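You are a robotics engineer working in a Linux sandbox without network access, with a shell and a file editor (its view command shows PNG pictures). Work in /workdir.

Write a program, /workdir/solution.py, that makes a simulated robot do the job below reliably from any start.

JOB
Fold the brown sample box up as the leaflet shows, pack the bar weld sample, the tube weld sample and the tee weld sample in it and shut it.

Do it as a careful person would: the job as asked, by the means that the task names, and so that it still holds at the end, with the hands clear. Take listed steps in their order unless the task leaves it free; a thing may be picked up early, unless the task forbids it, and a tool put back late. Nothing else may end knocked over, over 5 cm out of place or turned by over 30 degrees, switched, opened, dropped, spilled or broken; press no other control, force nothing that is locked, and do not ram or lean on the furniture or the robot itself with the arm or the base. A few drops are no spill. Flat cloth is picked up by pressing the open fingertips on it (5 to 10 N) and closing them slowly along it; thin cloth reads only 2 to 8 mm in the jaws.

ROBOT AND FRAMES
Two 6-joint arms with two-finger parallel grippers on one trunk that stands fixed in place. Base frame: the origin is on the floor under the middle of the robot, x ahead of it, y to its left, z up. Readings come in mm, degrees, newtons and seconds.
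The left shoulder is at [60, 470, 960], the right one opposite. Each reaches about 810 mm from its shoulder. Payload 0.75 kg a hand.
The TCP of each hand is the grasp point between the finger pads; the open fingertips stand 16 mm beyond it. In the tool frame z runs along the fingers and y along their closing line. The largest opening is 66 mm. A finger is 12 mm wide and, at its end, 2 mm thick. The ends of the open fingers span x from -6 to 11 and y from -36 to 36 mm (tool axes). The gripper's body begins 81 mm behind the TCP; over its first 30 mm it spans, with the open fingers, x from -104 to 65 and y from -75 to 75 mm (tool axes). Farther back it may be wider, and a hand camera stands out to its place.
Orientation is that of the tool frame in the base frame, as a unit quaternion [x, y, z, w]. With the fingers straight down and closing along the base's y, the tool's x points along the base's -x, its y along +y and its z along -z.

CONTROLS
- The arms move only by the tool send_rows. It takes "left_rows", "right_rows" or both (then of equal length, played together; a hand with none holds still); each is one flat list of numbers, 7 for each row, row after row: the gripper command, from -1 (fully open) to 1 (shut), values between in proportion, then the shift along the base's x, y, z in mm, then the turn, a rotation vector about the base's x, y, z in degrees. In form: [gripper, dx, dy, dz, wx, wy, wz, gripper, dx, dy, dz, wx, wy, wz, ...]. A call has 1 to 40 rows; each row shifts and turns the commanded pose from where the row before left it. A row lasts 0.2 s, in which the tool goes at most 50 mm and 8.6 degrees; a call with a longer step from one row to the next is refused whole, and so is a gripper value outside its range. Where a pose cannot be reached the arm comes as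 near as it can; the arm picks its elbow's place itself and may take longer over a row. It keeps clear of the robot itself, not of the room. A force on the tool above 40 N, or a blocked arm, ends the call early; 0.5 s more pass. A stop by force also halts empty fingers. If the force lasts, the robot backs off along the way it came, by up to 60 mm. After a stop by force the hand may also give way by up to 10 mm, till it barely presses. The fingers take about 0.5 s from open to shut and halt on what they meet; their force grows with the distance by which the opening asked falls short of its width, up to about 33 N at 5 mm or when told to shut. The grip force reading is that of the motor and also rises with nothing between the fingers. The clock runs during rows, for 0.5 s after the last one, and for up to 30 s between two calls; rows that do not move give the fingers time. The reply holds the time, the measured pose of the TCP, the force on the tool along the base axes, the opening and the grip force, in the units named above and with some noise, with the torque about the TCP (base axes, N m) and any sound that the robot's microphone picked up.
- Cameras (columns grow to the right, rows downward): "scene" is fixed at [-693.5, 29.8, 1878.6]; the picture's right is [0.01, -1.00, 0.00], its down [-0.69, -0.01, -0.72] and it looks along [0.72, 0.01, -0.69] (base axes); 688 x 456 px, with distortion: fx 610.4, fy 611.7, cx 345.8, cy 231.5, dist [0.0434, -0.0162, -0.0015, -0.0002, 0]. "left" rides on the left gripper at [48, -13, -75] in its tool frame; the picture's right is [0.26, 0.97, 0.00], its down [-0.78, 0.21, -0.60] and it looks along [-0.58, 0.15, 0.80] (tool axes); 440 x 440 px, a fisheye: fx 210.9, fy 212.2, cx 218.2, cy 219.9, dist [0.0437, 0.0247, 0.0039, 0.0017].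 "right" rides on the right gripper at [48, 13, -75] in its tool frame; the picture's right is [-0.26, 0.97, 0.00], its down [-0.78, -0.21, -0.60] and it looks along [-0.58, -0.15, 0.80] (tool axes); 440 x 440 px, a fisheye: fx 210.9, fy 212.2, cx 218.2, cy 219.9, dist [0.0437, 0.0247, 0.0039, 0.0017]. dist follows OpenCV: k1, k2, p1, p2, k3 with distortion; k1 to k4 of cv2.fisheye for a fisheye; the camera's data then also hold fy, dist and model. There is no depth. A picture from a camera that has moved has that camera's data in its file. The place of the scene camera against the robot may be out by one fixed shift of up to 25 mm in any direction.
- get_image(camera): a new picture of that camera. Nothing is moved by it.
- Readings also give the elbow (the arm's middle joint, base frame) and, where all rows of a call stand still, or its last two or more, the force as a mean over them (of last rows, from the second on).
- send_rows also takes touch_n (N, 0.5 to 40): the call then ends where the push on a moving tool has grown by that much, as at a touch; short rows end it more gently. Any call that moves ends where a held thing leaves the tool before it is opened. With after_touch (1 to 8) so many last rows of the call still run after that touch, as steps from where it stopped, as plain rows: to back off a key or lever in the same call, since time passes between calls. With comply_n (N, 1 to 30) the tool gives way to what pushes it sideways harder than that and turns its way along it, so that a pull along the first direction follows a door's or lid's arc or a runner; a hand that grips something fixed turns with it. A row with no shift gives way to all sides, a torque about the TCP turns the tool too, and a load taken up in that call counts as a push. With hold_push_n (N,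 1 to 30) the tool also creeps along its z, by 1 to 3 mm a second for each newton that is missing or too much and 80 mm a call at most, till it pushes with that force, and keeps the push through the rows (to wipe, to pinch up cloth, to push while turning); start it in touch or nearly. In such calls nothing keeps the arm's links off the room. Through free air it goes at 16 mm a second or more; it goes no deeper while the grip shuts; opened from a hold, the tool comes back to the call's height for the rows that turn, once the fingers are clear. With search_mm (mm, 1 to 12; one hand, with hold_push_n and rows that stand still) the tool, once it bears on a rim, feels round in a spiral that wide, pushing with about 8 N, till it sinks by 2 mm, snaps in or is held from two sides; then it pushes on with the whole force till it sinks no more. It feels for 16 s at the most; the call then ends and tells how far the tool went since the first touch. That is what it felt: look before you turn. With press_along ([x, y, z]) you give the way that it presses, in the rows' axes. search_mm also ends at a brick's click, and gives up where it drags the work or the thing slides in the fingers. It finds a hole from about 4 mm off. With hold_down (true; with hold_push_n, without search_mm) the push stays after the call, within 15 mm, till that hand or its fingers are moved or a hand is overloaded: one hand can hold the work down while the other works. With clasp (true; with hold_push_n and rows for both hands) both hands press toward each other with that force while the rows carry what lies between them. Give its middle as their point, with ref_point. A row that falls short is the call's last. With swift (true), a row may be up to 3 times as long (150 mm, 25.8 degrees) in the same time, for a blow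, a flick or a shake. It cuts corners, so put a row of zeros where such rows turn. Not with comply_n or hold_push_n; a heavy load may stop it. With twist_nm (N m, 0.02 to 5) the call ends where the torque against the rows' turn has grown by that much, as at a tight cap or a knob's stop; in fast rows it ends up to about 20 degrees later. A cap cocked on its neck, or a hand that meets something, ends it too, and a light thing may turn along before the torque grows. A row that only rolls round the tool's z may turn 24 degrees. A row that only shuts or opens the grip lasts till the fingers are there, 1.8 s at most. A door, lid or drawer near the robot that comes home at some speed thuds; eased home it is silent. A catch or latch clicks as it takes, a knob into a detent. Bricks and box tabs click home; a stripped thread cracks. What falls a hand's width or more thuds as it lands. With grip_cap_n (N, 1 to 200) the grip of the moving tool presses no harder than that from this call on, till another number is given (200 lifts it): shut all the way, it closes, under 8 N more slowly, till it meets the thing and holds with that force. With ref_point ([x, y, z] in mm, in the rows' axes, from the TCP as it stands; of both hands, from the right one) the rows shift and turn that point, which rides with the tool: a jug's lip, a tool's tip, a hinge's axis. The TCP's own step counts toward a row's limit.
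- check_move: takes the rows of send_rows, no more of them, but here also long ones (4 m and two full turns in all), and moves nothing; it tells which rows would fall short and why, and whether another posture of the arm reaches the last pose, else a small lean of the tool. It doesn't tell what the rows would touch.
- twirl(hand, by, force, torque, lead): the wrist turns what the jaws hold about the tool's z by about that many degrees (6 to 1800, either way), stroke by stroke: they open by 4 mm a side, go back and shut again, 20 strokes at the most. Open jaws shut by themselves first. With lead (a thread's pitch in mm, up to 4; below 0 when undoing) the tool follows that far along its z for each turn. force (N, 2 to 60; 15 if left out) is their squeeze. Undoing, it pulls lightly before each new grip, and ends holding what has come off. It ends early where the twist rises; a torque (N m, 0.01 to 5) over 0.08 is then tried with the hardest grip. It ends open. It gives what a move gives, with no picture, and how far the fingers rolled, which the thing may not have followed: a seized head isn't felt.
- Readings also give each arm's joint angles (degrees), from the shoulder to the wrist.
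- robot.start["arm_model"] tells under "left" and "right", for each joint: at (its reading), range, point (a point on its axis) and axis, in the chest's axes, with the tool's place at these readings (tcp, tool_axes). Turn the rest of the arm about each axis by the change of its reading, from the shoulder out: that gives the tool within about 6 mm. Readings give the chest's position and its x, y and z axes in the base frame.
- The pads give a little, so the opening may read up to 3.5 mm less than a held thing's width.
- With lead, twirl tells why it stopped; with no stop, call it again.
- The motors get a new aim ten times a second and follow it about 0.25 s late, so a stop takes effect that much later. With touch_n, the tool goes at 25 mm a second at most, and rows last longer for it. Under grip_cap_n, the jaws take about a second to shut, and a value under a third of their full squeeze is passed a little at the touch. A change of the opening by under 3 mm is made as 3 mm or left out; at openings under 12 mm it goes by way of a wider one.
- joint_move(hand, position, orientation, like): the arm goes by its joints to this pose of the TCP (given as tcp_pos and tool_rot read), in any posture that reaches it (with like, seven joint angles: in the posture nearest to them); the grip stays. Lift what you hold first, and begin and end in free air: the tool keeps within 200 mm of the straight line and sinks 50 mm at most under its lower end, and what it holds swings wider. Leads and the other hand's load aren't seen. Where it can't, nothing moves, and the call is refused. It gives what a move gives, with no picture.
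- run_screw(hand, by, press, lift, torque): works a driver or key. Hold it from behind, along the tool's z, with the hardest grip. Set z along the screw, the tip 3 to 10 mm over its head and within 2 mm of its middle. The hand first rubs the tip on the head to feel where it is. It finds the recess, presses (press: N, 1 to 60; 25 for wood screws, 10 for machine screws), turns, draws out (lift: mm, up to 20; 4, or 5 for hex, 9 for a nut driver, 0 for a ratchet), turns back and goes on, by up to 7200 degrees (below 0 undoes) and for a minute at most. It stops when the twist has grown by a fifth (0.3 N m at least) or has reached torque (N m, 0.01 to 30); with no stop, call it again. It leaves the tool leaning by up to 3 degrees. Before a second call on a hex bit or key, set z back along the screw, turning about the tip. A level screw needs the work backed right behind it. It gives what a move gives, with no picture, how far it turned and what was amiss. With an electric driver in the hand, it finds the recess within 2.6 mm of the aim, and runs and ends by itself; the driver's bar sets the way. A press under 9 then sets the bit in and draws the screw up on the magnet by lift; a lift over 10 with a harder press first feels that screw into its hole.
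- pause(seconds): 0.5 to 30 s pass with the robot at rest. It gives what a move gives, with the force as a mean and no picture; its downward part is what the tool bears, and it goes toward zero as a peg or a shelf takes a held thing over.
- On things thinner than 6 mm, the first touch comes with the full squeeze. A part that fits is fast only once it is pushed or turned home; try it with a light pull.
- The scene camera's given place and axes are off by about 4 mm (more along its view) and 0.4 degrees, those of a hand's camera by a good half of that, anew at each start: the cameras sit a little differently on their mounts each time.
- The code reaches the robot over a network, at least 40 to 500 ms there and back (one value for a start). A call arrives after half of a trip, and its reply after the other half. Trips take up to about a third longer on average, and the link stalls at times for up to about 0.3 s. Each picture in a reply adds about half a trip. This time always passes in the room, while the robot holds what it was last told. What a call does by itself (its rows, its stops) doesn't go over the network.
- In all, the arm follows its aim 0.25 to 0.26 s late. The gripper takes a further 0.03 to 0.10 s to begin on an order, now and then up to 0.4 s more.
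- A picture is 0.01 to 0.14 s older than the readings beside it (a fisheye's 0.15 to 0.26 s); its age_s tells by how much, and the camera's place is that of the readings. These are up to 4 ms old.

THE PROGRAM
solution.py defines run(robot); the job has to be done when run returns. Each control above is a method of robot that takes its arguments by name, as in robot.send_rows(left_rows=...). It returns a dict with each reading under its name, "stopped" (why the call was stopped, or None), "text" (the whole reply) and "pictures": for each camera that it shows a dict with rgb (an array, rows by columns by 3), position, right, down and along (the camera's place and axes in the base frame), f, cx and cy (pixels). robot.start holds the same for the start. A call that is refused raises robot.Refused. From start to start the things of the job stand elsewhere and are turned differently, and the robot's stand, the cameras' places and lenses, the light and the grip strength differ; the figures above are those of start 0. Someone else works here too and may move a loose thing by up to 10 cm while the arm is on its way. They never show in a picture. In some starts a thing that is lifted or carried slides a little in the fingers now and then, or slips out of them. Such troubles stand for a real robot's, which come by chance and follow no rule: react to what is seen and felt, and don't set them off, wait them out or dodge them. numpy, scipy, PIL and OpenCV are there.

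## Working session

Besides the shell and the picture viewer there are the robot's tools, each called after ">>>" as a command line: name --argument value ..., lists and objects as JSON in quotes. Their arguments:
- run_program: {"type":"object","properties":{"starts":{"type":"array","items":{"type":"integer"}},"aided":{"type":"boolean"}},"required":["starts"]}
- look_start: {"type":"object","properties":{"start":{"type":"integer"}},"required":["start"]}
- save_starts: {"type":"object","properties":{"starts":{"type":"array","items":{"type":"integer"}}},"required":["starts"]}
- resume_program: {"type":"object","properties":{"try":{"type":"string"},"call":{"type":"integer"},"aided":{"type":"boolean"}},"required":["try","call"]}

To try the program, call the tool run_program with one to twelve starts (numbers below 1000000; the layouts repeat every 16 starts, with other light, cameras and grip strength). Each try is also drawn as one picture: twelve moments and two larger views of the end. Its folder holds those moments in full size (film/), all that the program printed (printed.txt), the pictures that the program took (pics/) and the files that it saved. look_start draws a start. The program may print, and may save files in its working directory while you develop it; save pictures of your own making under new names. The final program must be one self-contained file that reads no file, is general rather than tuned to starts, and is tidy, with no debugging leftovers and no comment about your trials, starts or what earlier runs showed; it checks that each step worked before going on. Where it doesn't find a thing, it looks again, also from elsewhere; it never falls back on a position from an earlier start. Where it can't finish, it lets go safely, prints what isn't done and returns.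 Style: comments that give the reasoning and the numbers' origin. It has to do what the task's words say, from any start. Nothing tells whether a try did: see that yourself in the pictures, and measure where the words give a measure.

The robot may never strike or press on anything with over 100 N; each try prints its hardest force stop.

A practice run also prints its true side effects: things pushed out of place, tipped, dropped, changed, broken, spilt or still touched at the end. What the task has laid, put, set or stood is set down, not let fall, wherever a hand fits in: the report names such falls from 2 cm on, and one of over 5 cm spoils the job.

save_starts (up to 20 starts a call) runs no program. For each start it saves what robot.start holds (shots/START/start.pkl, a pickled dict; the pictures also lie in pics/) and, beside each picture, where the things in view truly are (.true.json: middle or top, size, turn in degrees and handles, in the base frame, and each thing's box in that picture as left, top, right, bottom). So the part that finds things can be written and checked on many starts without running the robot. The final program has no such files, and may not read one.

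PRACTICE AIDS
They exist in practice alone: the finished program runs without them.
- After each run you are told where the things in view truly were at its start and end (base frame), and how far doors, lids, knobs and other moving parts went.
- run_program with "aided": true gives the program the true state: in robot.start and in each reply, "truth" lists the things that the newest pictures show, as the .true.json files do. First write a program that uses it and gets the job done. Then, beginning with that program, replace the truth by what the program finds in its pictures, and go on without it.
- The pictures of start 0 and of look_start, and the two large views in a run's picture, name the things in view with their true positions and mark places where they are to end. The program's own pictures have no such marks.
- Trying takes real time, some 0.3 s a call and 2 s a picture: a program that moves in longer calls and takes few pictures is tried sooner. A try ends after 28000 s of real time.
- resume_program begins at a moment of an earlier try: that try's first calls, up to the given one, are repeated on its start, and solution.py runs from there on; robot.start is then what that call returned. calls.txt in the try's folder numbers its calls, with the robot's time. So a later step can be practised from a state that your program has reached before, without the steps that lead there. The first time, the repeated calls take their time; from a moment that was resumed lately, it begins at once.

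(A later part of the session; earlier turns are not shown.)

```bash
cd /workdir; cat kin.py mo.py
```

```text
import numpy as np
from scipy.spatial.transform import Rotation as Rot
UP,FORE,HAND,KINK=305.85,300.0,200.0,np.radians(11.23)
SH={'left':np.array([60,470,960.]),'right':np.array([60,-470,960.])}
SG={'left':-1,'right':1}
def Rx(a): c,s=np.cos(a),np.sin(a); return np.array([[1,0,0],[0,c,-s],[0,s,c]])
def Ry(a): c,s=np.cos(a),np.sin(a); return np.array([[c,0,s],[0,1,0],[-s,0,c]])
def Rz(a): c,s=np.cos(a),np.sin(a); return np.array([[c,-s,0],[s,c,0],[0,0,1]])
# q (rad), right-arm sign convention for both: heading, shoulder, elbow, roll, pitch, spin
def fk(h,q,full=False):
    R1=Rz(q[0]); e=SH[h]+R1@Ry(q[1]+KINK)@[0,0,UP]; R3=R1@Ry(q[1]+q[2]); w=e+R3[:,2]*FORE
    R4=R3@Rz(q[3]); R5=R4@Ry(q[4]); R=R5@Rz(q[5]); p=w+R[:,2]*HAND
    if not full: return p,R
    ax=np.array([[0,0,1],R1[:,1],R1[:,1],R3[:,2],R4[:,1],R[:,2]]); pt=np.array([SH[h],SH[h],e,w,w,w])
    return p,R,ax,pt
def jac(h,q,tip=0):
    p,R,ax,pt=fk(h,q,True); return np.vstack([np.cross(ax,p+tip*R[:,2]-pt).T,ax.T])
def ik(h,p,R,flip=False):
    d=p-R[:,2]*HAND-SH[h]; r=np.hypot(d[0],d[1]); D=np.linalg.norm(d)
    c=(UP**2+D*D-FORE**2)/(2*UP*D)
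    if abs(c)>1: return None
    a=np.arctan2(r,d[2])-np.arccos(c); f=np.arctan2(r-UP*np.sin(a),d[2]-UP*np.cos(a)); hd=np.arctan2(d[1],d[0])
    M=(Rz(hd)@Ry(f)).T@R; s=-1 if flip else 1
    return np.array([hd,a-KINK,f-a+KINK,np.arctan2(s*M[1,2],s*M[0,2]),s*np.arccos(np.clip(M[2,2],-1,1)),np.arctan2(s*M[2,1],-s*M[2,0])])
def qread(h,r):
    q=np.radians(np.delete(r[h+'_joint angles'],2)); q[[0,3,5]]*=SG[h]; return q
def grav(h,q):
    p,R,ax,pt=fk(h,q,True); e,w=pt[2],pt[3]; t=np.zeros(6)
    for j0,c,m in ((1,(pt[0]+e)/2+(e-pt[0])*0.18,0.8),(2,(e+w)/2,0.85),(5,w+R[:,2]*100-R[:,0]*10,0.8)):
        for j in range(j0+1): t[j]+=ax[j]@np.cross((c-pt[j])/1000,[0,0,-9.81*m])
    return t
import numpy as np, pickle, glob
from scipy.spatial.transform import Rotation as Rot
from kin import *
np.set_printoptions(suppress=True,precision=1,linewidth=200)
A=lambda *a: np.array(a,float)
rad=np.radians; deg=np.degrees
cos=lambda a:np.cos(rad(a)); sin=lambda a:np.sin(rad(a))
def unit(v): v=np.asarray(v,float); return v/np.linalg.norm(v)
def frame(z,y):
    z=unit(z); y=np.asarray(y,float); y=unit(y-z*(y@z)); return np.column_stack([np.cross(y,z),y,z])
def rv(ax,a): return Rot.from_rotvec(unit(ax)*a,degrees=True).as_matrix()
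def rz(a): return rv([0,0,1],a)
def rvec(R): return Rot.from_matrix(R).as_rotvec(degrees=True)
X,Y,Z=np.eye(3); DOWN=np.diag([-1.,1,-1]); O=np.zeros(3)
_f=open('out.txt','w')
def print(*a): _f.write(' '.join(str(x) for x in a)+'\n'); _f.flush()
D0=rad([.28,0,.15,.22,.05,.3]); D1=rad([0,.09,.06,0,.1,0]); SAG=rad([0,.11,.17,0,.06,0])
KP=A(80,240,220,50,55,20); TIP=A(2,0,16)
OFFS={'left':rad([.65,-.34,.38,-1.53,-.71,-.46]),'right':rad([.97,.02,.1,-2.31,-1.49,-1.93])}
def okq(q): return q is not None and q[2]>rad(36) and q[1]<rad(69) and abs(q[5])<rad(174) and abs(q[3])<rad(174) and q[4]<rad(124)
class Hand:
    """frames are (tip centre, rotation, gap, force)"""
    def __init__(s,b,h):
        s.b=b; s.h=h; s.offs=OFFS[h]; s.lead=np.zeros(6); s.bias=np.zeros(6); s.g=66; s.F=O
        s.sync(np.array(b.last[h+'_tcp_pos'])+[0,0,10],DOWN)
    def sync(s,p,R):
        s.b.call('joint_move',hand=s.h,position=p.tolist(),orientation=Rot.from_matrix(R).as_quat().tolist()); s.cmd=(p,R); s.q=s.qm(); s.lead=np.zeros(6)
    def read(s): r=s.b.last; return np.array(r[s.h+'_tcp_pos']),Rot.from_quat(r[s.h+'_tool_rot']).as_matrix()
    def qm(s): q=ik(s.h,*s.read()); return (qread(s.h,s.b.last) if q is None else q)+s.offs
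    def pose(s,q=None): p,R=fk(s.h,s.qm() if q is None else q); return p+R@TIP,R
    def aimed(s): return s.pose(s.q)
    @property
    def gap(s): return s.b.last[s.h+'_finger_gap']
    def ik(s,p,R): return ik(s.h,p-R@TIP,R)
    def row(s,q,dq=None):
        h=s.h; g=grav(h,q); s.lead=np.clip(s.lead+(q-s.q if dq is None else dq)/rad(.1),-1,1); s.q=q
        p,R,ax,P=fk(h,q,True); tau=np.cross(ax,(p+R@TIP-P)/1000)@s.F
        if getattr(s,'firm',False): s.lead=np.clip(tau/KP/rad(.1),-1,1)
        p,R=fk(h,q-s.offs-SAG*g+s.lead*(D0+D1*abs(g))+s.bias+tau/KP); d=np.r_[p-s.cmd[0],rvec(R@s.cmd[1].T)]; s.cmd=(p,R)
        n=int(max(1,np.ceil(np.linalg.norm(d[:3])/49),np.ceil(np.linalg.norm(d[3:])/8.5)))
        return [[np.clip(1-s.g/33,-1,1),*(d/n)]]*n
    def rows(s,frames,step=25,astep=6,n=1):
        out=[]
        for w in frames:
            p0,R0=s.aimed(); g0,F0=s.g,s.F; p,R,g,F=[*w,None,None,None][:4]
            R=R0 if R is None else R; g=g0 if g is None else g; F=O if F is None else F; p=p0 if p is None else p
            v=rvec(R@R0.T); m=int(max(n,np.ceil(np.linalg.norm(p-p0)/step),np.ceil(np.linalg.norm(v)/astep)))
            for t in np.arange(1,m+1)/m:
                q=s.ik(p0+(p-p0)*t,Rot.from_rotvec(v*t,degrees=True).as_matrix()@R0)
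                if not okq(q): raise RuntimeError(f'unreachable {s.h} {p0+(p-p0)*t} {None if q is None else deg(q)}')
                s.F=F0+(F-F0)*t; s.g=0 if g==0 else (max(g0,s.gap if g0==0 else 0)*(1-t)+g*t); out+=s.row(q)
        return out
    def send(s,rows,still=0,tag='',**kw):
        rows=rows+[[np.clip(1-s.g/33,-1,1),0,0,0,0,0,0]]*still
        for i in range(0,len(rows),40):
            r=s.b.call('send_rows',**{s.h+'_rows':[float(x) for q in rows[i:i+40] for x in q]},**kw)
            if 'out of reach' in r['text']: s.lost=True; print('SHORT',[l[:150] for l in r['text'].split('\n') if 'out of reach' in l])
            if r['stopped']: print('STOP',r['stopped'][:70]); s.cmd=s.read(); s.q=s.qm(); s.F=O; s.lost=True; break
        (p,R),(t,Rt)=s.aimed(),s.pose(); Rb=s.b.box()[1]
        if tag is not None: print(s.b.n,s.h[0],tag,'err',(t-p)@Rb,f'{np.linalg.norm(rvec(Rt@R.T)):.0f}d F',np.round(np.array(r[s.h+'_wrist_force'])@Rb).astype(int),'gap',s.gap,*[l for l in r['text'].split('\n') if 'click' in l or 'heard' in l or 'sound' in l],'|',s.b.angles())
        s.b.save(); return not r['stopped']
    def play(s,frames,step=25,astep=6,n=1,still=0,tag='',**kw): return s.send(s.rows(frames,step,astep,n),still,tag,**kw)
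    def fix(s,tol=.8,tag=None):
        for i in range(2):
            e=s.q-s.qm()
            if np.linalg.norm(jac(s.h,s.q,16)[:3]@e)<tol: break
            s.bias=s.bias+e*.8; s.send(s.row(s.q,e*.5),1,tag)
    def fly(s,p,R,g=None,height=870,tag=None):
        """up, across by the joints, and down"""
        s.bias=np.zeros(6); p0,R0=s.aimed(); out=s.rows([(A(*p0[:2],max(p0[2],height)),R0)],40); s.F=O
        if getattr(s,'lost',False): s.send(out,0,None); out=[]; s.sync(*s.read()); s.lost=False
        if g is not None: s.g=g
        q0=s.q; q1=s.ik(A(*p[:2],max(p[2],height)),R)
        if not okq(q1): raise RuntimeError(f'unreachable fly {s.h} {p} {None if q1 is None else deg(q1)}')
        L=[fk(s.h,q0+(q1-q0)*t) for t in np.linspace(0,1,11)]
        n=int(np.ceil(10*max(max(np.linalg.norm(u[0]-v[0])/45,np.linalg.norm(rvec(u[1]@v[1].T))/7.8) for u,v in zip(L,L[1:]))))
        for t in np.arange(1,n+1)/n: out+=s.row(q0+(q1-q0)*t)
        return s.send(out+s.rows([(p,R)],35),0,tag,grip_cap_n=200)
    def turn(s,frames):
        """the half turn of the hand about its axis (+1 or -1) that keeps all frames in reach with least spin"""
        best=None
        for sg in (1,-1):
            Q=[s.ik(p,R*[sg,sg,1]) for p,R in frames]
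            if all(okq(q) for q in Q) and all(abs(a[5]-b[5])<2.5 for a,b in zip(Q,Q[1:])):
                c=max(abs(q[5]) for q in Q)
                if best is None or c<best[0]: best=(c,sg)
        if best is None: raise RuntimeError(f'no reach {s.h} {[(p,None if s.ik(p,R) is None else deg(s.ik(p,R))) for p,R in frames]}')
        return best[1]
class Bot:
    def __init__(s,robot):
        s.r=robot; s.last=robot.start; s.T={}; s.n=0; s.H={}; s.note(robot.start); s.L=Hand(s,'left'); s.R=Hand(s,'right'); s.save()
    def __getstate__(s): return {k:(v if k!='last' else {a:b for a,b in v.items() if a!='pictures'}) for k,v in s.__dict__.items() if k not in ('r','H')}
    @staticmethod
    def resume(robot,run,n):
        H=pickle.load(open(glob.glob(f'/workdir/runs/{run}*/hist.pkl')[0],'rb')); H={k:v for k,v in H.items() if k<=n}
        s=pickle.loads(H[max(H)]); s.r=robot; s.H=H; s.n=n; s.last={**s.last,**robot.start}; s.note(robot.start); return s
    def save(s): s.H[s.n]=pickle.dumps(s); pickle.dump(s.H,open('hist.pkl','wb'))
    def call(s,f,**kw):
        r=getattr(s.r,f)(**kw); s.n+=1; s.note(r)
        if f!='get_image': s.last=r
        return r
    def note(s,r):
        for t in r.get('truth') or []: s.T[t['name'].replace('brown sample box ','').replace('brown sample ','')]=t
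    def angles(s):
        ab=lambda n:''.join(w[0] for w in n.split()) if ' ' in n else n
        b=s.T['box']; v={ab(n):round(t['now']) for n,t in s.T.items() if 'now' in t}; old=getattr(s,'shown',{}); s.shown=v
        return f"{int(b['centre'][0])},{int(b['centre'][1])},{b['yaw']:.0f}"+(f" t{b['tilt']} z{b['centre'][2]}" if b['tilt'] or b['centre'][2]>743 else '')+' '+' '.join(f'{k}={a}' for k,a in v.items() if a!=old.get(k,0))
    def box(s):
        b=s.T['box']; R=rz(b['yaw']); o=A(*b['centre'][:2],740); return (lambda *p:o+R@A(*p)),R
    def pic(s,c): r=s.call('get_image',camera=c); s.save(); print(s.n,'PIC',c,s.angles())
    def wait(s,t): s.call('pause',seconds=t); s.save()
```

```bash
cd /workdir; cat ops.py; cat exp.py solution.py o fake.py
```

```text
from mo import *
def drag(b,h,src,dst):
    R=frame(-Z,np.cross(Z,src-SH[h.h])); h.fly(src+Z*20,R,66); h.play([(src+Z*3,R),(src,R,None,-Z*8)],10,tag=None)
    h.play([(dst,R,None,-Z*8+unit(dst-src)*3)],15,tag='drag'); p,_=h.pose(); h.play([(A(*p[:2],src[2]+2),R),(A(*p[:2],src[2]+40),R)],tag=None)
def grasp(b,h,P,n,L,t0,top=57,hold=6,face=True,first=50):
    """P on the crease (table level), n outward; returns True when the panel is held by its faces"""
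    ax=np.cross(n,Z); R0=frame(-Z,n); sg=h.turn([(P,rv(ax,l)@R0) for l in (-3,25,top)]); R0=R0*[sg,sg,1]
    S,N=(15,18) if t0<6 else (12,15)
    def at(d,l,g,cmd,F=0,up=0): R=rv(ax,l)@R0; return P-n*d+R[:,1]*sg*g/2+Z*(3+up+2*max(0,sin(l))),R,cmd,-Z*F
    def roll(l0,l1,F=N,tag='roll',g1=None):
        g=h.gap+2; g1=g if g1 is None else g1; m=int(np.ceil(abs(l1-l0)/5.5))
        return h.play([at(2,l0+(l1-l0)*t,g+(g1-g)*t,floor,F) for t in np.arange(1,m+1)/m],tag=tag and f'{tag} {l1}')
    g=L*cos(t0)+4; W=min(66,g+10); l=-3.2
    h.fly(*at(7,l,W,W,0,4)[:3],height=740+30+L*sin(t0)); h.fix(); h.play([at(7,l,W,W,N)],n=3,tag='land')
    h.play([at(4,l,g,0,N)],n=4,tag='close',grip_cap_n=S)
    l1=28 if t0<6 else first if t0<40 else 25
    ok=roll(l,l1); l=l1
    if ok and face and t0>22:
        if h.gap>6: roll(l,0,N*.7,'back',3); l=0
        if h.gap<12:
            h.play([(None,None,0,h.F)],tag=None,grip_cap_n=22); roll(l,top,8); b.wait(hold); print('held',b.angles()); roll(top,0,3,'back'); return True
    if ok and not face and t0>6: b.wait(hold); print('held',b.angles())
    if ok and l>15: roll(l,15,6,'back'); l=15
    g=h.gap; W=min(66,L+10); h.play([at(4,l,(g+W)/2,(g+W)/2,0,3),at(7,l,W,W,0,8),at(7,l,W,W,0,14),at(7,-3,W,W,0,75)],tag='open',grip_cap_n=200)
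    return False
def fold(b,h,name,P,n,L,**kw):
    for k in range(6):
        B,R=b.box(); t0=b.T[name]['now']
        if grasp(b,h,B(*P,0),R@n,L,t0,**kw): return
        b.pic(h.h)
    raise RuntimeError('fold failed')
def carry(b,h,x,y,yaw):
    B,R=b.box(); p,Rt=h.pose(); o=B(0,0,0); d=yaw-b.T['box']['yaw']; m=int(max(abs(d)/6,np.hypot(x-o[0],y-o[1])/25,1))+1
    h.play([(o+(A(x,y,740)-o)*t+rz(d*t)@(p-o)+Z*2*(t<1),rz(d*t)@Rt) for t in np.arange(1,m+1)/m],tag='carry')
def leave(b,h,g=14,up=60):
    p,R=h.aimed(); h.play([(p+Z*3,R),(p+Z*3,R,g),(p+Z*3,R,g),(p+Z*up,R,g)],tag='leave',grip_cap_n=200)
def hold(b,h,p,z,y,N=18):
    R=frame(z,y); sg=h.turn([(p,R)]); R=R*[sg,sg,1]; h.fly(p+Z*8,R,0); h.fix(2); h.play([(p,R,0,-Z*N)],n=3,tag='hold')
def ear(b,h,sx,sy,side,top=148,hold=4,r=36,depth=22):
    B,Rb=b.box(); up=Rb@A(sx*cos(side),0,sin(side)); d=Rb@Y*sy; H=B(sx*91.5,sy*78.3,1.5)+up*(47-depth); ax=up*sx*sy
    R0=frame(-up,np.cross(up,d)); at=lambda a,R0:(H+rv(ax,a)@d*r,rv(ax,a)@R0)
    sg=h.turn([at(a,R0) for a in (0,50,100,top)]); R0=R0*[sg,sg,1]; p,R=at(0,R0)
    h.fly(p+up*35,R,26); h.play([(p,R)],15,tag=None); h.play([(p,R,0)],n=3,tag='grip',grip_cap_n=25)
    h.play([at(a,R0) for a in np.linspace(0,top,20)[1:]],astep=9,tag='ear'); b.wait(hold); print('held',b.angles())
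    h.play([at(a,R0) for a in np.linspace(top,95,8)[1:]],astep=9,tag=None); leave(b,h,14,45)
def park(b,h):
    sg=1 if h.h=='left' else -1; h.fly(A(360,sg*440,1000),DOWN,66)
class Cut:
    """vertical plane across a hinge: u inward from P, z above the table, lean>0 puts the body inward"""
    def __init__(s,h,P,n,keys):
        s.P,s.n,s.ax,s.R0,s.sg=P,n,np.cross(n,Z),frame(-Z,n),1
        s.sg=h.turn([s.at(u,z,l)[:2] for u,z,l in keys])
    def at(s,u,z,l,g=0,ref=0,cmd=None,F=(0,0)):
        """ref +1: the inner tip is at (u,z); -1: the outer tip"""
        R=rv(s.ax,l)@s.R0
        return s.P-s.n*u+Z*z+R[:,1]*ref*g/2,R*[s.sg,s.sg,1],(g if cmd is None else cmd),-s.n*F[0]+Z*F[1]
def finish(b,h,P,n,L,t0,top=150,k=.01,link=0,hold=6,depth=13,N=10):
    rho=L-depth; e=lambda t:A(-cos(t),sin(t)); m=lambda t:A(-sin(t),-cos(t))
    pt=lambda t:A(0,1.5)+link*e(t/2)+rho*e(t)
    force=lambda t:-m(t)*k*min(max(t-t0,0),(16.8 if link else 8.4)+.34*t)*1000/rho-e(t)*N
    c=Cut(h,P,n,[(*pt(t0),t0-90),(*pt(110),20),(*pt(135),42)])
    h.fly(*c.at(*(pt(t0)+e(t0)*30),t0-90,26)[:3]); h.play([c.at(*pt(t0),t0-90,26)],15,tag=None); h.fix()
    h.play([c.at(*pt(t0),t0-90,0)],n=3,tag='grip',grip_cap_n=25)
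    h.play([c.at(*pt(t),t-90,0,F=force(t)) for t in np.linspace(t0,132,11)],tag='roll')
    fr=[]
    for s in np.linspace(0,1,7)[1:]:
        t=132+(top-132)*s; fr.append(c.at(*(pt(t)+1.5*m(t)),42-6*s,3+13*s,-1,F=force(t)+e(t)*N*s*.5))
    h.play(fr,tag='push',grip_cap_n=200); b.wait(hold); print('held',b.angles())
    h.play([c.at(*(pt(t)+2*m(t)),min(36,t-90),16,-1,F=force(t)*.3+e(t)*N*.3) for t in np.linspace(top,95,7)[1:]]+[c.at(*(pt(92)+e(92)*40+2*m(92)),2,16,-1)],tag='back')
def take(b,h,sx,y=0,depth=25):
    B,R=b.box(); t=b.T['right side' if sx>0 else 'left side']['now']; e=A(-cos(t),sin(t)); pt=A(0,1.5)+(48.5-depth)*e
    c=Cut(h,B(sx*91.5,y,0),R@X*sx,[(*pt,t-90)])
    h.fly(*c.at(*(pt+e*40),t-90,26)[:3]); h.play([c.at(*pt,t-90,26)],15,tag=None); h.play([c.at(*pt,t-90,0)],n=3,tag=None,grip_cap_n=25)
def release(b,h,g=14):
    p,R=h.aimed(); h.play([(p,R,g),(p,R,g),(p,R,g),(p-R[:,2]*45,R,g)],tag='leave',grip_cap_n=200)
NM={1:'right',-1:'left'}
def ear(b,h,sx,sy,top=148,hold=4,r=36,depth=22):
    side=b.T[NM[sx]+' side']['now']; a0=b.T[NM[sx]+(' back' if sy>0 else ' front')+' ear']['now']
    B,Rb=b.box(); up=Rb@A(sx*cos(side),0,sin(side)); d=Rb@Y*sy; H=B(sx*91.5,sy*78.3,1.5)+up*(47-depth); ax=up*sx*sy
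    R0=frame(-up,np.cross(up,d)); at=lambda a,R0:(H+rv(ax,a)@d*r,rv(ax,a)@R0)
    sg=h.turn([at(a,R0) for a in (a0,50,100,top)]); R0=R0*[sg,sg,1]; p,R=at(a0,R0)
    h.fly(p+up*35,R,26); h.play([(p,R)],15,tag=None); h.fix(1.5); h.play([(p,R,0)],n=3,tag='grip',grip_cap_n=25)
    h.play([at(a,R0) for a in np.linspace(a0,top,21)[1:]],astep=9,tag='ear'); b.wait(hold); print('held',b.angles())
    h.play([at(a,R0) for a in np.linspace(top,90,8)[1:]],astep=9,tag=None); release(b,h)
def fold2(b,h,ang,P,n,L,**kw):
    for k in range(6):
        B,R=b.box()
        if grasp(b,h,B(*P,0),R@n,L,ang(),**kw): return
        b.pic(h.h)
    raise RuntimeError('fold failed')
def pinch(b,h,P,n,span,t0,top=48,hold=4,face=True,S2=18,d=7,floor=0):
    """span: how far the panel's edge lies outside the hinge; True when it ends held by its faces"""
    c=Cut(h,P,n,[(4,3,-3),(2,4,25),(2,5,top)]); S,N=(14,18) if t0<6 else (12,15)
    at=lambda u,l,g,cmd,F=0,up=0:c.at(u,3+up+2*max(0,sin(l)),l,g,1,cmd,(0,-F))
    def roll(l0,l1,F=N,tag='roll',g1=None):
        g=h.gap+2; g1=g if g1 is None else g1; m=int(np.ceil(abs(l1-l0)/5.5))
        return h.play([at(2,l0+(l1-l0)*t,g+(g1-g)*t,floor,F) for t in np.arange(1,m+1)/m],tag=tag and f'{tag} {l1}')
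    W=min(66,span+14); l=-3.2; d=min(d,(W-span)/2)
    h.fly(*at(d,l,W,W,0,4)[:3],height=740+95); h.fix(); h.play([at(d,l,W,W,N)],n=3,tag=None)
    h.play([at(4,l,span+4,floor,N)],n=4,tag='close',grip_cap_n=S)
    ok=roll(l,26); l=26
    if ok and (h.gap>.6*span or t0>15):
        ok=top==l or roll(l,top); l=top
        if ok and face and t0>18:
            h.play([(None,None,0,h.F)],tag=None,grip_cap_n=S2)
            if h.gap>10: roll(l,0,N*.7,'back',3); l=0
            if h.gap<12:
                if l<top: roll(l,top,8)
                b.wait(hold); print('held',b.angles()); roll(top,0,3,'back'); release(b,h); return True
        elif ok:
            if not face and t0>18 and not floor: h.play([(None,None,0,h.F)],n=3,tag='squeeze',grip_cap_n=S2)
            b.wait(hold); print('held',b.angles())
    if ok and l>12: roll(l,12,4,None); l=12
    g=h.gap+2; h.play([at(2,l,g,floor,0,2)],n=1,tag=None); h.play([at(3,l,g+10,g+10,0,6),at(4,l,W,W,0,8),at(6,l,W,W,0,12),at(6,-3,W,W,0,85)],tag='open',grip_cap_n=200)
    return False
def chain(fw,wt,iw,rho,off=1.5):
    e=lambda t:A(-cos(t),sin(t)); a=fw+wt+iw
    return A(0,1.5)+48.1*e(fw)+6.9*e(fw+wt)+rho*e(a)+off*A(-sin(a),-cos(a)),a
def rollover(b,h):
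    B,R=b.box(); s0=[b.T[k]['now'] for k in ('front wall','wall top','inner wall')]
    c=Cut(h,B(0,-81.5,0),-R@Y,[(0,90,30),(35,55,15),(8,15,0)])
    K=np.array([(*s0,47,30,66,0),(66,11,s0[2]+11,38,28,66,1),(77,25,s0[2]+17,37,20,66,1),(84,42,s0[2]+22,38,10,54,1),(88,57,86,39,3,36,1),(90,72,92,38,0,20,1),(90,80,98,36,0,9,1)])
    def at(k):
        fw,wt,iw,rho,l,g,f=k; p,a=chain(fw,wt,iw,rho); F=f*11*(8.4+.34*wt)/rho*A(sin(a)*(a<180),cos(a)); return c.at(*p,l,g,1,F=F)
    p,Rt,g,_=at(K[0]); h.fly(p+Z*25-R@Y*8,Rt,66); h.play([at(K[0])],tag=None); h.fix()
    for k0,k1 in zip(K,K[1:]): h.play([at(k0+(k1-k0)*t) for t in np.arange(1,6)/5],tag=f'roll {k1[:3]}')
    p,Rt=h.aimed(); h.play([(p,Rt,0)],n=4,tag='squeeze',grip_cap_n=25); h.play([(p-Z*3,Rt,0,-Z*15)],n=4,tag='down'); b.pic(h.h); b.wait(2); h.play([(p,Rt,0)],n=2,tag='up')
    h.play([(p,Rt,16)],n=3,tag='loose',grip_cap_n=200)
def rollover(b,h):
    B,R=b.box(); s0=[b.T[k]['now'] for k in ('front wall','wall top','inner wall')]
    c=Cut(h,B(0,-81.5,0),-R@Y,[(0,90,30),(35,55,15),(8,15,0)]); i=s0[2]
    K=np.array([(*s0,30,66,0),(s0[0]+8,6,i+12,30,66,1),(74,14,i+19,25,66,1),(85,27,i+24,15,62,1),(92,45,90,8,48,1),(94,60,92,3,33,1),(94,72,96,0,21,1),(92,80,100,0,10,1)])
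    def at(k):
        fw,wt,iw,l,g,f=k; p,a=chain(fw,wt,iw,35); s=115+l
        if a<s: p=chain(fw,wt,iw,46.5)[0]-11.5*A(-cos(s),sin(s))
        F=f*11*(8.4+.34*wt)/35*A(min(.4,sin(a))*(a<200),-1 if a<215 else cos(a)); return c.at(*p,l,g,1,F=F)
    p,Rt,g,_=at(K[0]); h.fly(p+Z*25,Rt,66); h.play([(p+Z*4,Rt)],tag=None); h.fix()
    for k0,k1 in zip(K,K[1:]): h.play([at(k0+(k1-k0)*t) for t in np.arange(1,6)/5],tag=f'roll {k1[:3]}')
    p,Rt=h.aimed(); h.play([(p,Rt,0)],n=4,tag='squeeze',grip_cap_n=25); h.play([(p-Z*3,Rt,0,-Z*15)],n=4,tag='down'); b.pic(h.h); b.wait(2); h.play([(p,Rt,0)],n=2,tag='up')
    h.play([(p,Rt,16)],n=3,tag='loose',grip_cap_n=200)
def roll2(b,h,x=0):
    B,R=b.box(); t=b.T['front wall']['now']; u0=-55*cos(t)-9
    c=Cut(h,B(x,-81.5,0),-R@Y,[(u0,40,0),(20,60,-35),(8,15,0)]); at=lambda u,z,l,g,F=(0,0),cmd=None:c.at(u,z,l,g,-1,cmd,F)
    h.fly(*at(u0,100,0,66)[:3]); h.play([at(u0,37,0,66)],tag=None); h.fix()
    h.play([at(-18,44,0,66,(4,0)),at(-1.5,46,0,66,(8,0))],6,tag='push')
    h.play([at(-1.5,46,-35,66,(8,0))],astep=5,tag='lean'); h.play([at(-1.5,46,-35,41,(8,0))],n=4,tag='over')
    h.play([at(-1.5,46-6*s,-35*(1-s),41-6*s,(8,-5*s)) for s in np.linspace(0,1,9)[1:]],tag='press')
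    h.play([at(-1.5,40-14*s,0,35-13*s,(6,-5)) for s in np.linspace(0,1,6)[1:]],tag='down')
    h.play([at(-1.5,26-8*s,0,22-10*s,(3,-3)) for s in np.linspace(0,1,6)[1:]],tag='in')
    h.play([at(-1.5,18,0,10,cmd=0)],n=5,tag='squeeze'); b.pic(h.h)
    h.play([at(-1.5,14,0,10,(0,-20),cmd=0)],n=5,tag='push'); b.pic(h.h); b.wait(3); print('held',b.angles())
def roll2(b,h,x=0):
    B,R=b.box(); t=b.T['front wall']['now']; u0=-55*cos(t)-9; U=-5
    c=Cut(h,B(x,-81.5,0),-R@Y,[(u0,40,0),(20,60,-35),(8,15,0)]); at=lambda u,z,l,g,F=(0,0),cmd=None:c.at(u,z,l,g,-1,cmd,F)
    h.fly(*at(u0,100,0,66)[:3]); h.play([at(u0,34,0,66)],tag=None); h.fix()
    h.play([at(-18,40,0,66,(2,0)),at(U,42,0,66,(4,0))],6,tag='push')
    h.play([at(U,42,-38,66,(5,-2))],astep=5,tag='lean'); h.fix(1.5,'fix'); h.play([at(U,42,-38,44,(5,-2))],n=4,tag='over')
    h.play([at(U,42-6*s,-38*(1-s),44-8*s,(4,-2-3*s)) for s in np.linspace(0,1,9)[1:]],tag='press')
    h.play([at(U,36-10*s,0,36-12*s,(3,-5)) for s in np.linspace(0,1,6)[1:]],tag='down')
    h.play([at(U+2*s,26-8*s,0,24-12*s,(0,-3)) for s in np.linspace(0,1,6)[1:]],tag='in')
    h.play([at(-1.5,18,0,10,cmd=0)],n=5,tag='squeeze'); b.pic(h.h)
    h.play([at(-1.5,14,0,10,(0,-15),cmd=0)],n=5,tag='push'); b.pic(h.h); b.wait(3); print('held',b.angles())
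def roll2(b,h,x=0):
    B,R=b.box(); t=b.T['front wall']['now']; u0=-55*cos(t)-9; U=-6
    c=Cut(h,B(x,-81.5,0),-R@Y,[(u0,40,0),(20,60,-35),(8,15,0)]); at=lambda u,z,l,g,F=(0,0),cmd=None:c.at(u,z,l,g,-1,cmd,F)
    h.fly(*at(u0,100,0,66)[:3]); h.play([at(u0,34,0,66)],tag=None); h.fix()
    h.play([at(-18,40,0,66,(2,0)),at(U,42,0,66,(3,0))],6,tag='push')
    h.play([at(U,42,-38,66,(4,-2))],astep=5,tag=None); h.fix(1.5); h.play([at(U,42,-38,46,(4,-2))],n=4,tag='over')
    h.play([at(U,42-6*s,-38*(1-s),46-6*s,(3,-2-3*s)) for s in np.linspace(0,1,9)[1:]],tag='press')
    h.play([at(U,36-9*s,0,40-4*s,(0,-5-5*s)) for s in np.linspace(0,1,6)[1:]],tag='down')
    h.play([at(U+2*s,27-7*s,0,36-11*s,(0,-10)) for s in np.linspace(0,1,6)[1:]],tag='in')
    h.play([at(U+2+2*s,20-5*s,0,25-9*s,(0,-10)) for s in np.linspace(0,1,6)[1:]],tag='in2')
    h.play([at(-1.5,15,0,10,(0,-5),cmd=0)],n=5,tag='squeeze'); return c
def roll3(b,h,x=0):
    B,R=b.box(); f0,w0,i0=[b.T[k]['now'] for k in ('front wall','wall top','inner wall')]
    c=Cut(h,B(x,-81.5,0),-R@Y,[(0,85,0),(-5,50,-28),(8,15,0)])
    wall=lambda fw,r,off=1.5:A(0,1.5)+r*A(-cos(fw),sin(fw))+off*A(-sin(fw),-cos(fw))
    def one(fw,wt,iw,rho,l,F,g=66): return c.at(*chain(fw,wt,iw,rho)[0],l,g,1,F=F)
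    def two(fw,wt,iw,rho,r,F,off=2.5):
        a=chain(fw,wt,iw,rho)[0]; d=a-wall(fw,r,off); return c.at(*a,-deg(np.arctan2(d[1],d[0])),np.linalg.norm(d),1,F=F)
    def lin(f,k0,k1,n,F0,F1): return [f(*(A(*k0)+(A(*k1)-A(*k0))*t),A(*F0)+(A(*F1)-A(*F0))*t) for t in np.arange(1,n+1)/n]
    p,Rt,g,_=one(f0,w0,i0,44,10,(0,0)); p=p-R@Y*6
    h.fly(p+Z*25,Rt,66); h.play([(p,Rt)],tag=None); h.fix()
    h.play(lin(one,(f0,w0,i0,44,10),(60,6,106,40,-20),9,(0,0),(0,-3)),tag='flat')
    h.play([two(60,6,106,40,38,(0,-3))],n=4,tag='touch')
    h.play(lin(two,(60,6,106,40,38),(75,8,112,40,38),5,(0,-3),(2,-4)),tag='75')
    h.play(lin(two,(75,8,112,40,38),(90,12,118,40,33),5,(2,-4),(2,-4)),tag='90')
    h.play(lin(two,(90,12,118,40,33),(90,28,122,39,21),5,(2,-4),(1,-6)),tag='down')
    h.play(lin(two,(90,28,122,39,21),(90,48,122,38,16),5,(1,-6),(0,-5)),tag='in')
    h.play([c.at(3,17,0,0)],n=5,tag='squeeze',grip_cap_n=25); return c
def lean_to(h,a,p,az=0):
    """tool leaning by a toward its shoulder, camera below"""
    r=rz(az)@unit((p-SH[h.h])*[1,1,0]); return frame(r*sin(a)-Z*cos(a),np.cross(Z,r))
def roll6(b,h,r,xr=-50,xl=45,l=-65):
    B,R=b.box(); t=b.T['front wall']['now']
    hold(b,h,B(20,15,3),R@A(0,-.45,-1),R@Y,18); B,R=b.box()
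    u0=-27/np.tan(rad(t))-10
    c=Cut(r,B(xr,-81.5,0),-R@Y,[(u0,50,l),(10,40,l)]); at=lambda u,z,g,F=(0,0),cmd=None:c.at(u,z,l,g,-1,cmd,F)
    print(deg(r.ik(*at(0,27,28)[:2])))
    r.fly(*at(u0-25,30,66)[:3],height=860); r.play([at(u0,26,66)],tag=None); r.fix()
    r.play([at(-12,29,66,(2,0)),at(-4,29,66,(3,0))],5,still=2,tag='push')
    r.play([at(-3,28,29,(3,-2))],n=6,tag='over'); r.play([at(-3,28,29,(2,-14))],n=3,still=2,tag='press')
    p,Rt=h.aimed(); h.play([(p+Z*3,Rt)],n=2,tag='unload'); 
    k=Cut(h,B(xl,-81.5,0),-R@Y,[(45,70,25),(8,14,30)])
    def tip(wt,iw,F,rho=38): p,a=chain(90,wt,iw,rho,3); return k.at(*p,25+5*(a-200)/70,0,F=F*A(sin(a),cos(a)))
    h.play([k.at(75,70,25)],tag=None); h.play([k.at(38,58,25)],tag=None); h.fix()
    h.play([tip(8,110,0),tip(12,118,3),tip(18,122,4)],5,tag='down')
    h.play([tip(30,123,5),tip(42,123,7)],4,tag='in'); h.play([tip(60,120,8)],3,still=3,tag='in2'); b.pic(h.h)
    for F in (20,26): r.play([at(-3,26,29,(3,-F))],n=3,still=4,tag=f'F{F}')
    b.pic(h.h); b.pic('scene')
def finish(b,h,P,n,L,t0,top=150,hold=5,depth=14,N=9):
    rho=L-depth; e=lambda t:A(-cos(t),sin(t)); m=lambda t:A(-sin(t),-cos(t)); pt=lambda t:A(0,1.5)+rho*e(t)
    c=Cut(h,P,n,[(*pt(t0),t0-90),(*pt(110),20),(*pt(135),42)])
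    h.fly(*c.at(*(pt(t0)+e(t0)*30),t0-90,30)[:3]); h.play([c.at(*pt(t0),t0-90,30)],15,tag=None); h.fix()
    h.play([c.at(*pt(t0),t0-90,0)],n=3,tag=None,grip_cap_n=200); F=lambda t:(0,-N*np.clip((t-70)/40,0,1))
    h.play([c.at(*pt(t),t-90,0,F=F(t)) for t in np.linspace(t0,132,11)],tag='roll')
    h.play([c.at(*(pt(t)+1.5*m(t)),42-6*s,3+13*s,-1,F=F(t)) for s in np.linspace(0,1,7)[1:] for t in [132+(top-132)*s]],tag='push'); b.wait(hold); print('held',b.angles())
    h.play([c.at(*(pt(t)+2*m(t)),min(36,t-90),16,-1) for t in np.linspace(top,90,7)[1:]]+[c.at(*(pt(84)+4*m(84)),0,24,-1),c.at(*(pt(84)+A(0,40)+4*m(84)),0,24,-1)],tag='back')
def tilt(b,h,sx=-1,y=25,top=92):
    B,R=b.box(); p=B(sx*91.5,y,20); H=B(0,81.5,1.5); ax=-R@X; R0=rv(ax,-42)@frame(-Z,R@X)
    at=lambda a,R0:(H+rv(ax,a)@(p-H),rv(ax,a)@R0); sg=h.turn([at(a,R0) for a in (0,45,top)]); R0=R0*[sg,sg,1]
    h.fly(p-R0[:,2]*60,R0,24); h.play([(p,R0)],15,tag=None); h.fix(); h.play([(p,R0,0)],n=3,tag='grip',grip_cap_n=200)
    for a0,a1 in ((0,30),(30,60),(60,top)): h.play([(*at(a,R0),0,-Z*3) for a in np.linspace(a0,a1,7)[1:]],tag=f'tilt {a1}')
    b.pic('scene'); b.wait(5); print('held',b.angles())
    h.play([at(a,R0) for a in np.linspace(top,0,16)[1:]],astep=7,tag='down'); h.play([(p,R0,16)],n=3,tag=None); h.play([(p-R0[:,2]*60,R0,16)],tag='leave')
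def pack(b,h,name,x,w,z):
    t=b.T[name]; p=A(*t['centre'][:2],740+z); B,R=b.box(); q=B(x,0,3+z); best=None
    for l in (0,10,-10,20,-20):
        for s1 in (0,180):
            for s2 in (0,180):
                R0=rz(t['yaw']+s1)@rv(Y,l)@DOWN; R1=R@rz(90+s2)@rv(Y,l)@DOWN; Q=[h.ik(p,R0),h.ik(q,R1),h.ik(p+Z*130,R0),h.ik(q+Z*130,R1)]
                if all(okq(a) for a in Q):
                    c=abs(l)*5+deg(abs(Q[0][5])+abs(Q[1][5]))*.3
                    if best is None or c<best[0]: best=(c,R0,R1)
    c,R0,R1=best; h.fly(p+Z*90,R0,w+25); b.pic(h.h); h.play([(p,R0)],15,tag=None); h.fix(); h.play([(p,R0,0)],n=4,tag='grip',grip_cap_n=200)
    h.fly(q+Z*6,R1,0); h.fix(); h.play([(q,R1)],n=2,still=1,tag='set'); g=h.gap+10; h.play([(q,R1,g)],n=3,tag=None); h.play([(q+Z*130,R1)],tag='up'); b.pic(h.h)
def lidpt(bw,lid,s,off):
    e=lambda t:A(-cos(t),sin(t)); a=bw+lid
    return A(0,1.5)+48.2*e(bw)+s*e(a)+off*A(-sin(a),-cos(a))
def shut(b,h,x=0):
    B,R=b.box(); t=b.T['back wall']['now']; c=Cut(h,B(x,81.5,0),R@Y,[(-140,90,-25),(0,175,10),(125,52,25)])
    def at(a,l,g=66,off=1.5,F=(0,0),s=125): return c.at(*lidpt(min(a,90),max(0,a-90),s,off),l,g,-1,F=F)
    p,Rt,g,_=at(t,-25,off=14); h.fly(p-Rt[:,2]*70,Rt,66,height=980); h.play([(p,Rt)],15,tag=None); h.fix()
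    lean=lambda a:np.interp(a,[35,90,130,160],[-25,10,35,25])
    for a0,a1 in ((t,90),(90,115),(115,135),(135,152)): h.play([at(a,lean(a)) for a in np.linspace(a0,a1,9)[1:]],tag=f'lid {a1}')
    b.pic(h.h); h.play([at(156,25,38)],n=4,tag='guide'); h.play([at(162,25,33),at(168,25,30)],3,tag='enter'); b.pic(h.h)
    h.play([at(170,12,40),at(172,0,60)],4,tag='free'); h.play([at(180,-10,66,F=(0,-8))],3,still=3,tag='press'); h.play([at(180,-10,66,F=(0,-16))],n=2,still=5,tag='press'); b.pic(h.h); b.wait(5)
    print('held',b.angles()); p,Rt=h.aimed(); h.play([(p+Z*80,Rt)],10,tag='up'); b.wait(10); b.pic('scene'); b.wait(20); b.pic(h.h)
def shut(b,h,r,x=45):
    B,R=b.box(); k=Cut(r,B(-55,-81.5,0),-R@Y,[(-30,50,-60),(25,60,-60)]); kat=lambda u,z,F=(0,0):k.at(u,z,-60,0,-1,None,F)
    r.fly(*kat(14,64)[:3]); r.fix(1.5); r.firm=True; r.play([kat(14,51,(0,-15))],n=4,tag='hold'); r.firm=False
    B,R=b.box(); t=b.T['back wall']['now']; c=Cut(h,B(x,81.5,0),R@Y,[(-140,90,-35),(0,175,0),(125,52,25)])
    def at(a,l,g=66,off=1.5,F=(0,0),s=125): return c.at(*lidpt(min(a,90),max(0,a-90),s,off+max(0,(152-s)*sin(90+l-a))),l,g,-1,F=F)
    p,Rt,g,_=at(t,-35,off=12); h.fly(p-Rt[:,2]*70,Rt,66,height=980); h.play([(p,Rt)],15,tag=None); h.fix()
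    lean=lambda a:np.interp(a,[38,75,100,135],[-35,-15,0,25])
    for a0,a1 in ((t,90),(90,115),(115,142)): h.play([at(a,lean(a)) for a in np.linspace(a0,a1,9)[1:]],tag=f'lid {a1}')
    r.play([kat(14,56),kat(-30,75)],tag='off'); park(b,r); h.play([at(152,25)],5,tag='152')
    b.pic(h.h); h.play([at(156,25,38)],n=4,tag='guide'); h.play([at(162,25,33),at(168,25,30)],3,tag='enter'); b.pic(h.h)
    h.play([at(170,12,40),at(172,0,60)],4,tag='free'); h.play([at(180,-10,66,F=(0,-8))],3,still=3,tag='press'); h.play([at(180,-10,66,F=(0,-16))],n=2,still=5,tag='press'); b.pic(h.h); b.wait(5)
    print('held',b.angles()); p,Rt=h.aimed(); h.play([(p+Z*80,Rt)],10,tag='up'); b.wait(10); b.pic('scene'); b.wait(20); b.pic(h.h)
from ops import *
def run(robot):
    b=Bot.resume(robot,'046',606); h=b.L; r=b.R
    shut(b,h,r); park(b,h); b.pic('scene')
import sys,traceback; sys.path.insert(0,'/workdir')
def run(robot):
    import mo
    try:
        import exp; exp.run(robot)
    except Exception: mo.print(traceback.format_exc()[-700:])
#!/bin/bash
d=$(ls -dt /workdir/runs/$1*/ | head -1); cat $d/out.txt | sed -e 's/\[ */[/g; s/  */ /g; s/\. /.0 /g'
"""Kinematic stand-in for dry runs (dev only)."""
import numpy as np, pickle, glob
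from scipy.spatial.transform import Rotation as Rot
class Fake:
    def __init__(s): s.start={}; s.s=None
    def get(s):
        return {'stopped':None,'text':'',**s.s}
    def init(s):
        import mo,gc
        if s.s is None:
            s.b=[o for o in gc.get_objects() if isinstance(o,mo.Bot)][0]; s.s={k:v for k,v in s.b.last.items() if k not in('truth','text','stopped')}
    def upd(s):
        import kin
        for h in (s.b.L,s.b.R):
            p,R=kin.fk(h.h,h.q-h.offs); s.s[h.h+'_tcp_pos']=p; s.s[h.h+'_tool_rot']=Rot.from_matrix(R).as_quat(); s.s[h.h+'_finger_gap']=max(h.g,2.2)
    def send_rows(s,**kw): s.init(); s.upd(); return s.get()
    def joint_move(s,**kw): s.init(); return s.get()
    def pause(s,**kw): s.init(); return s.get()
    get_image=pause
if __name__=='__main__':
    import os,sys,traceback; os.makedirs('/tmp/dry',exist_ok=True); os.chdir('/tmp/dry'); sys.path.insert(0,'/workdir')
    import exp
    try: exp.run(Fake()); print('dry ok')
    except Exception: print(traceback.format_exc()[-600:])
```

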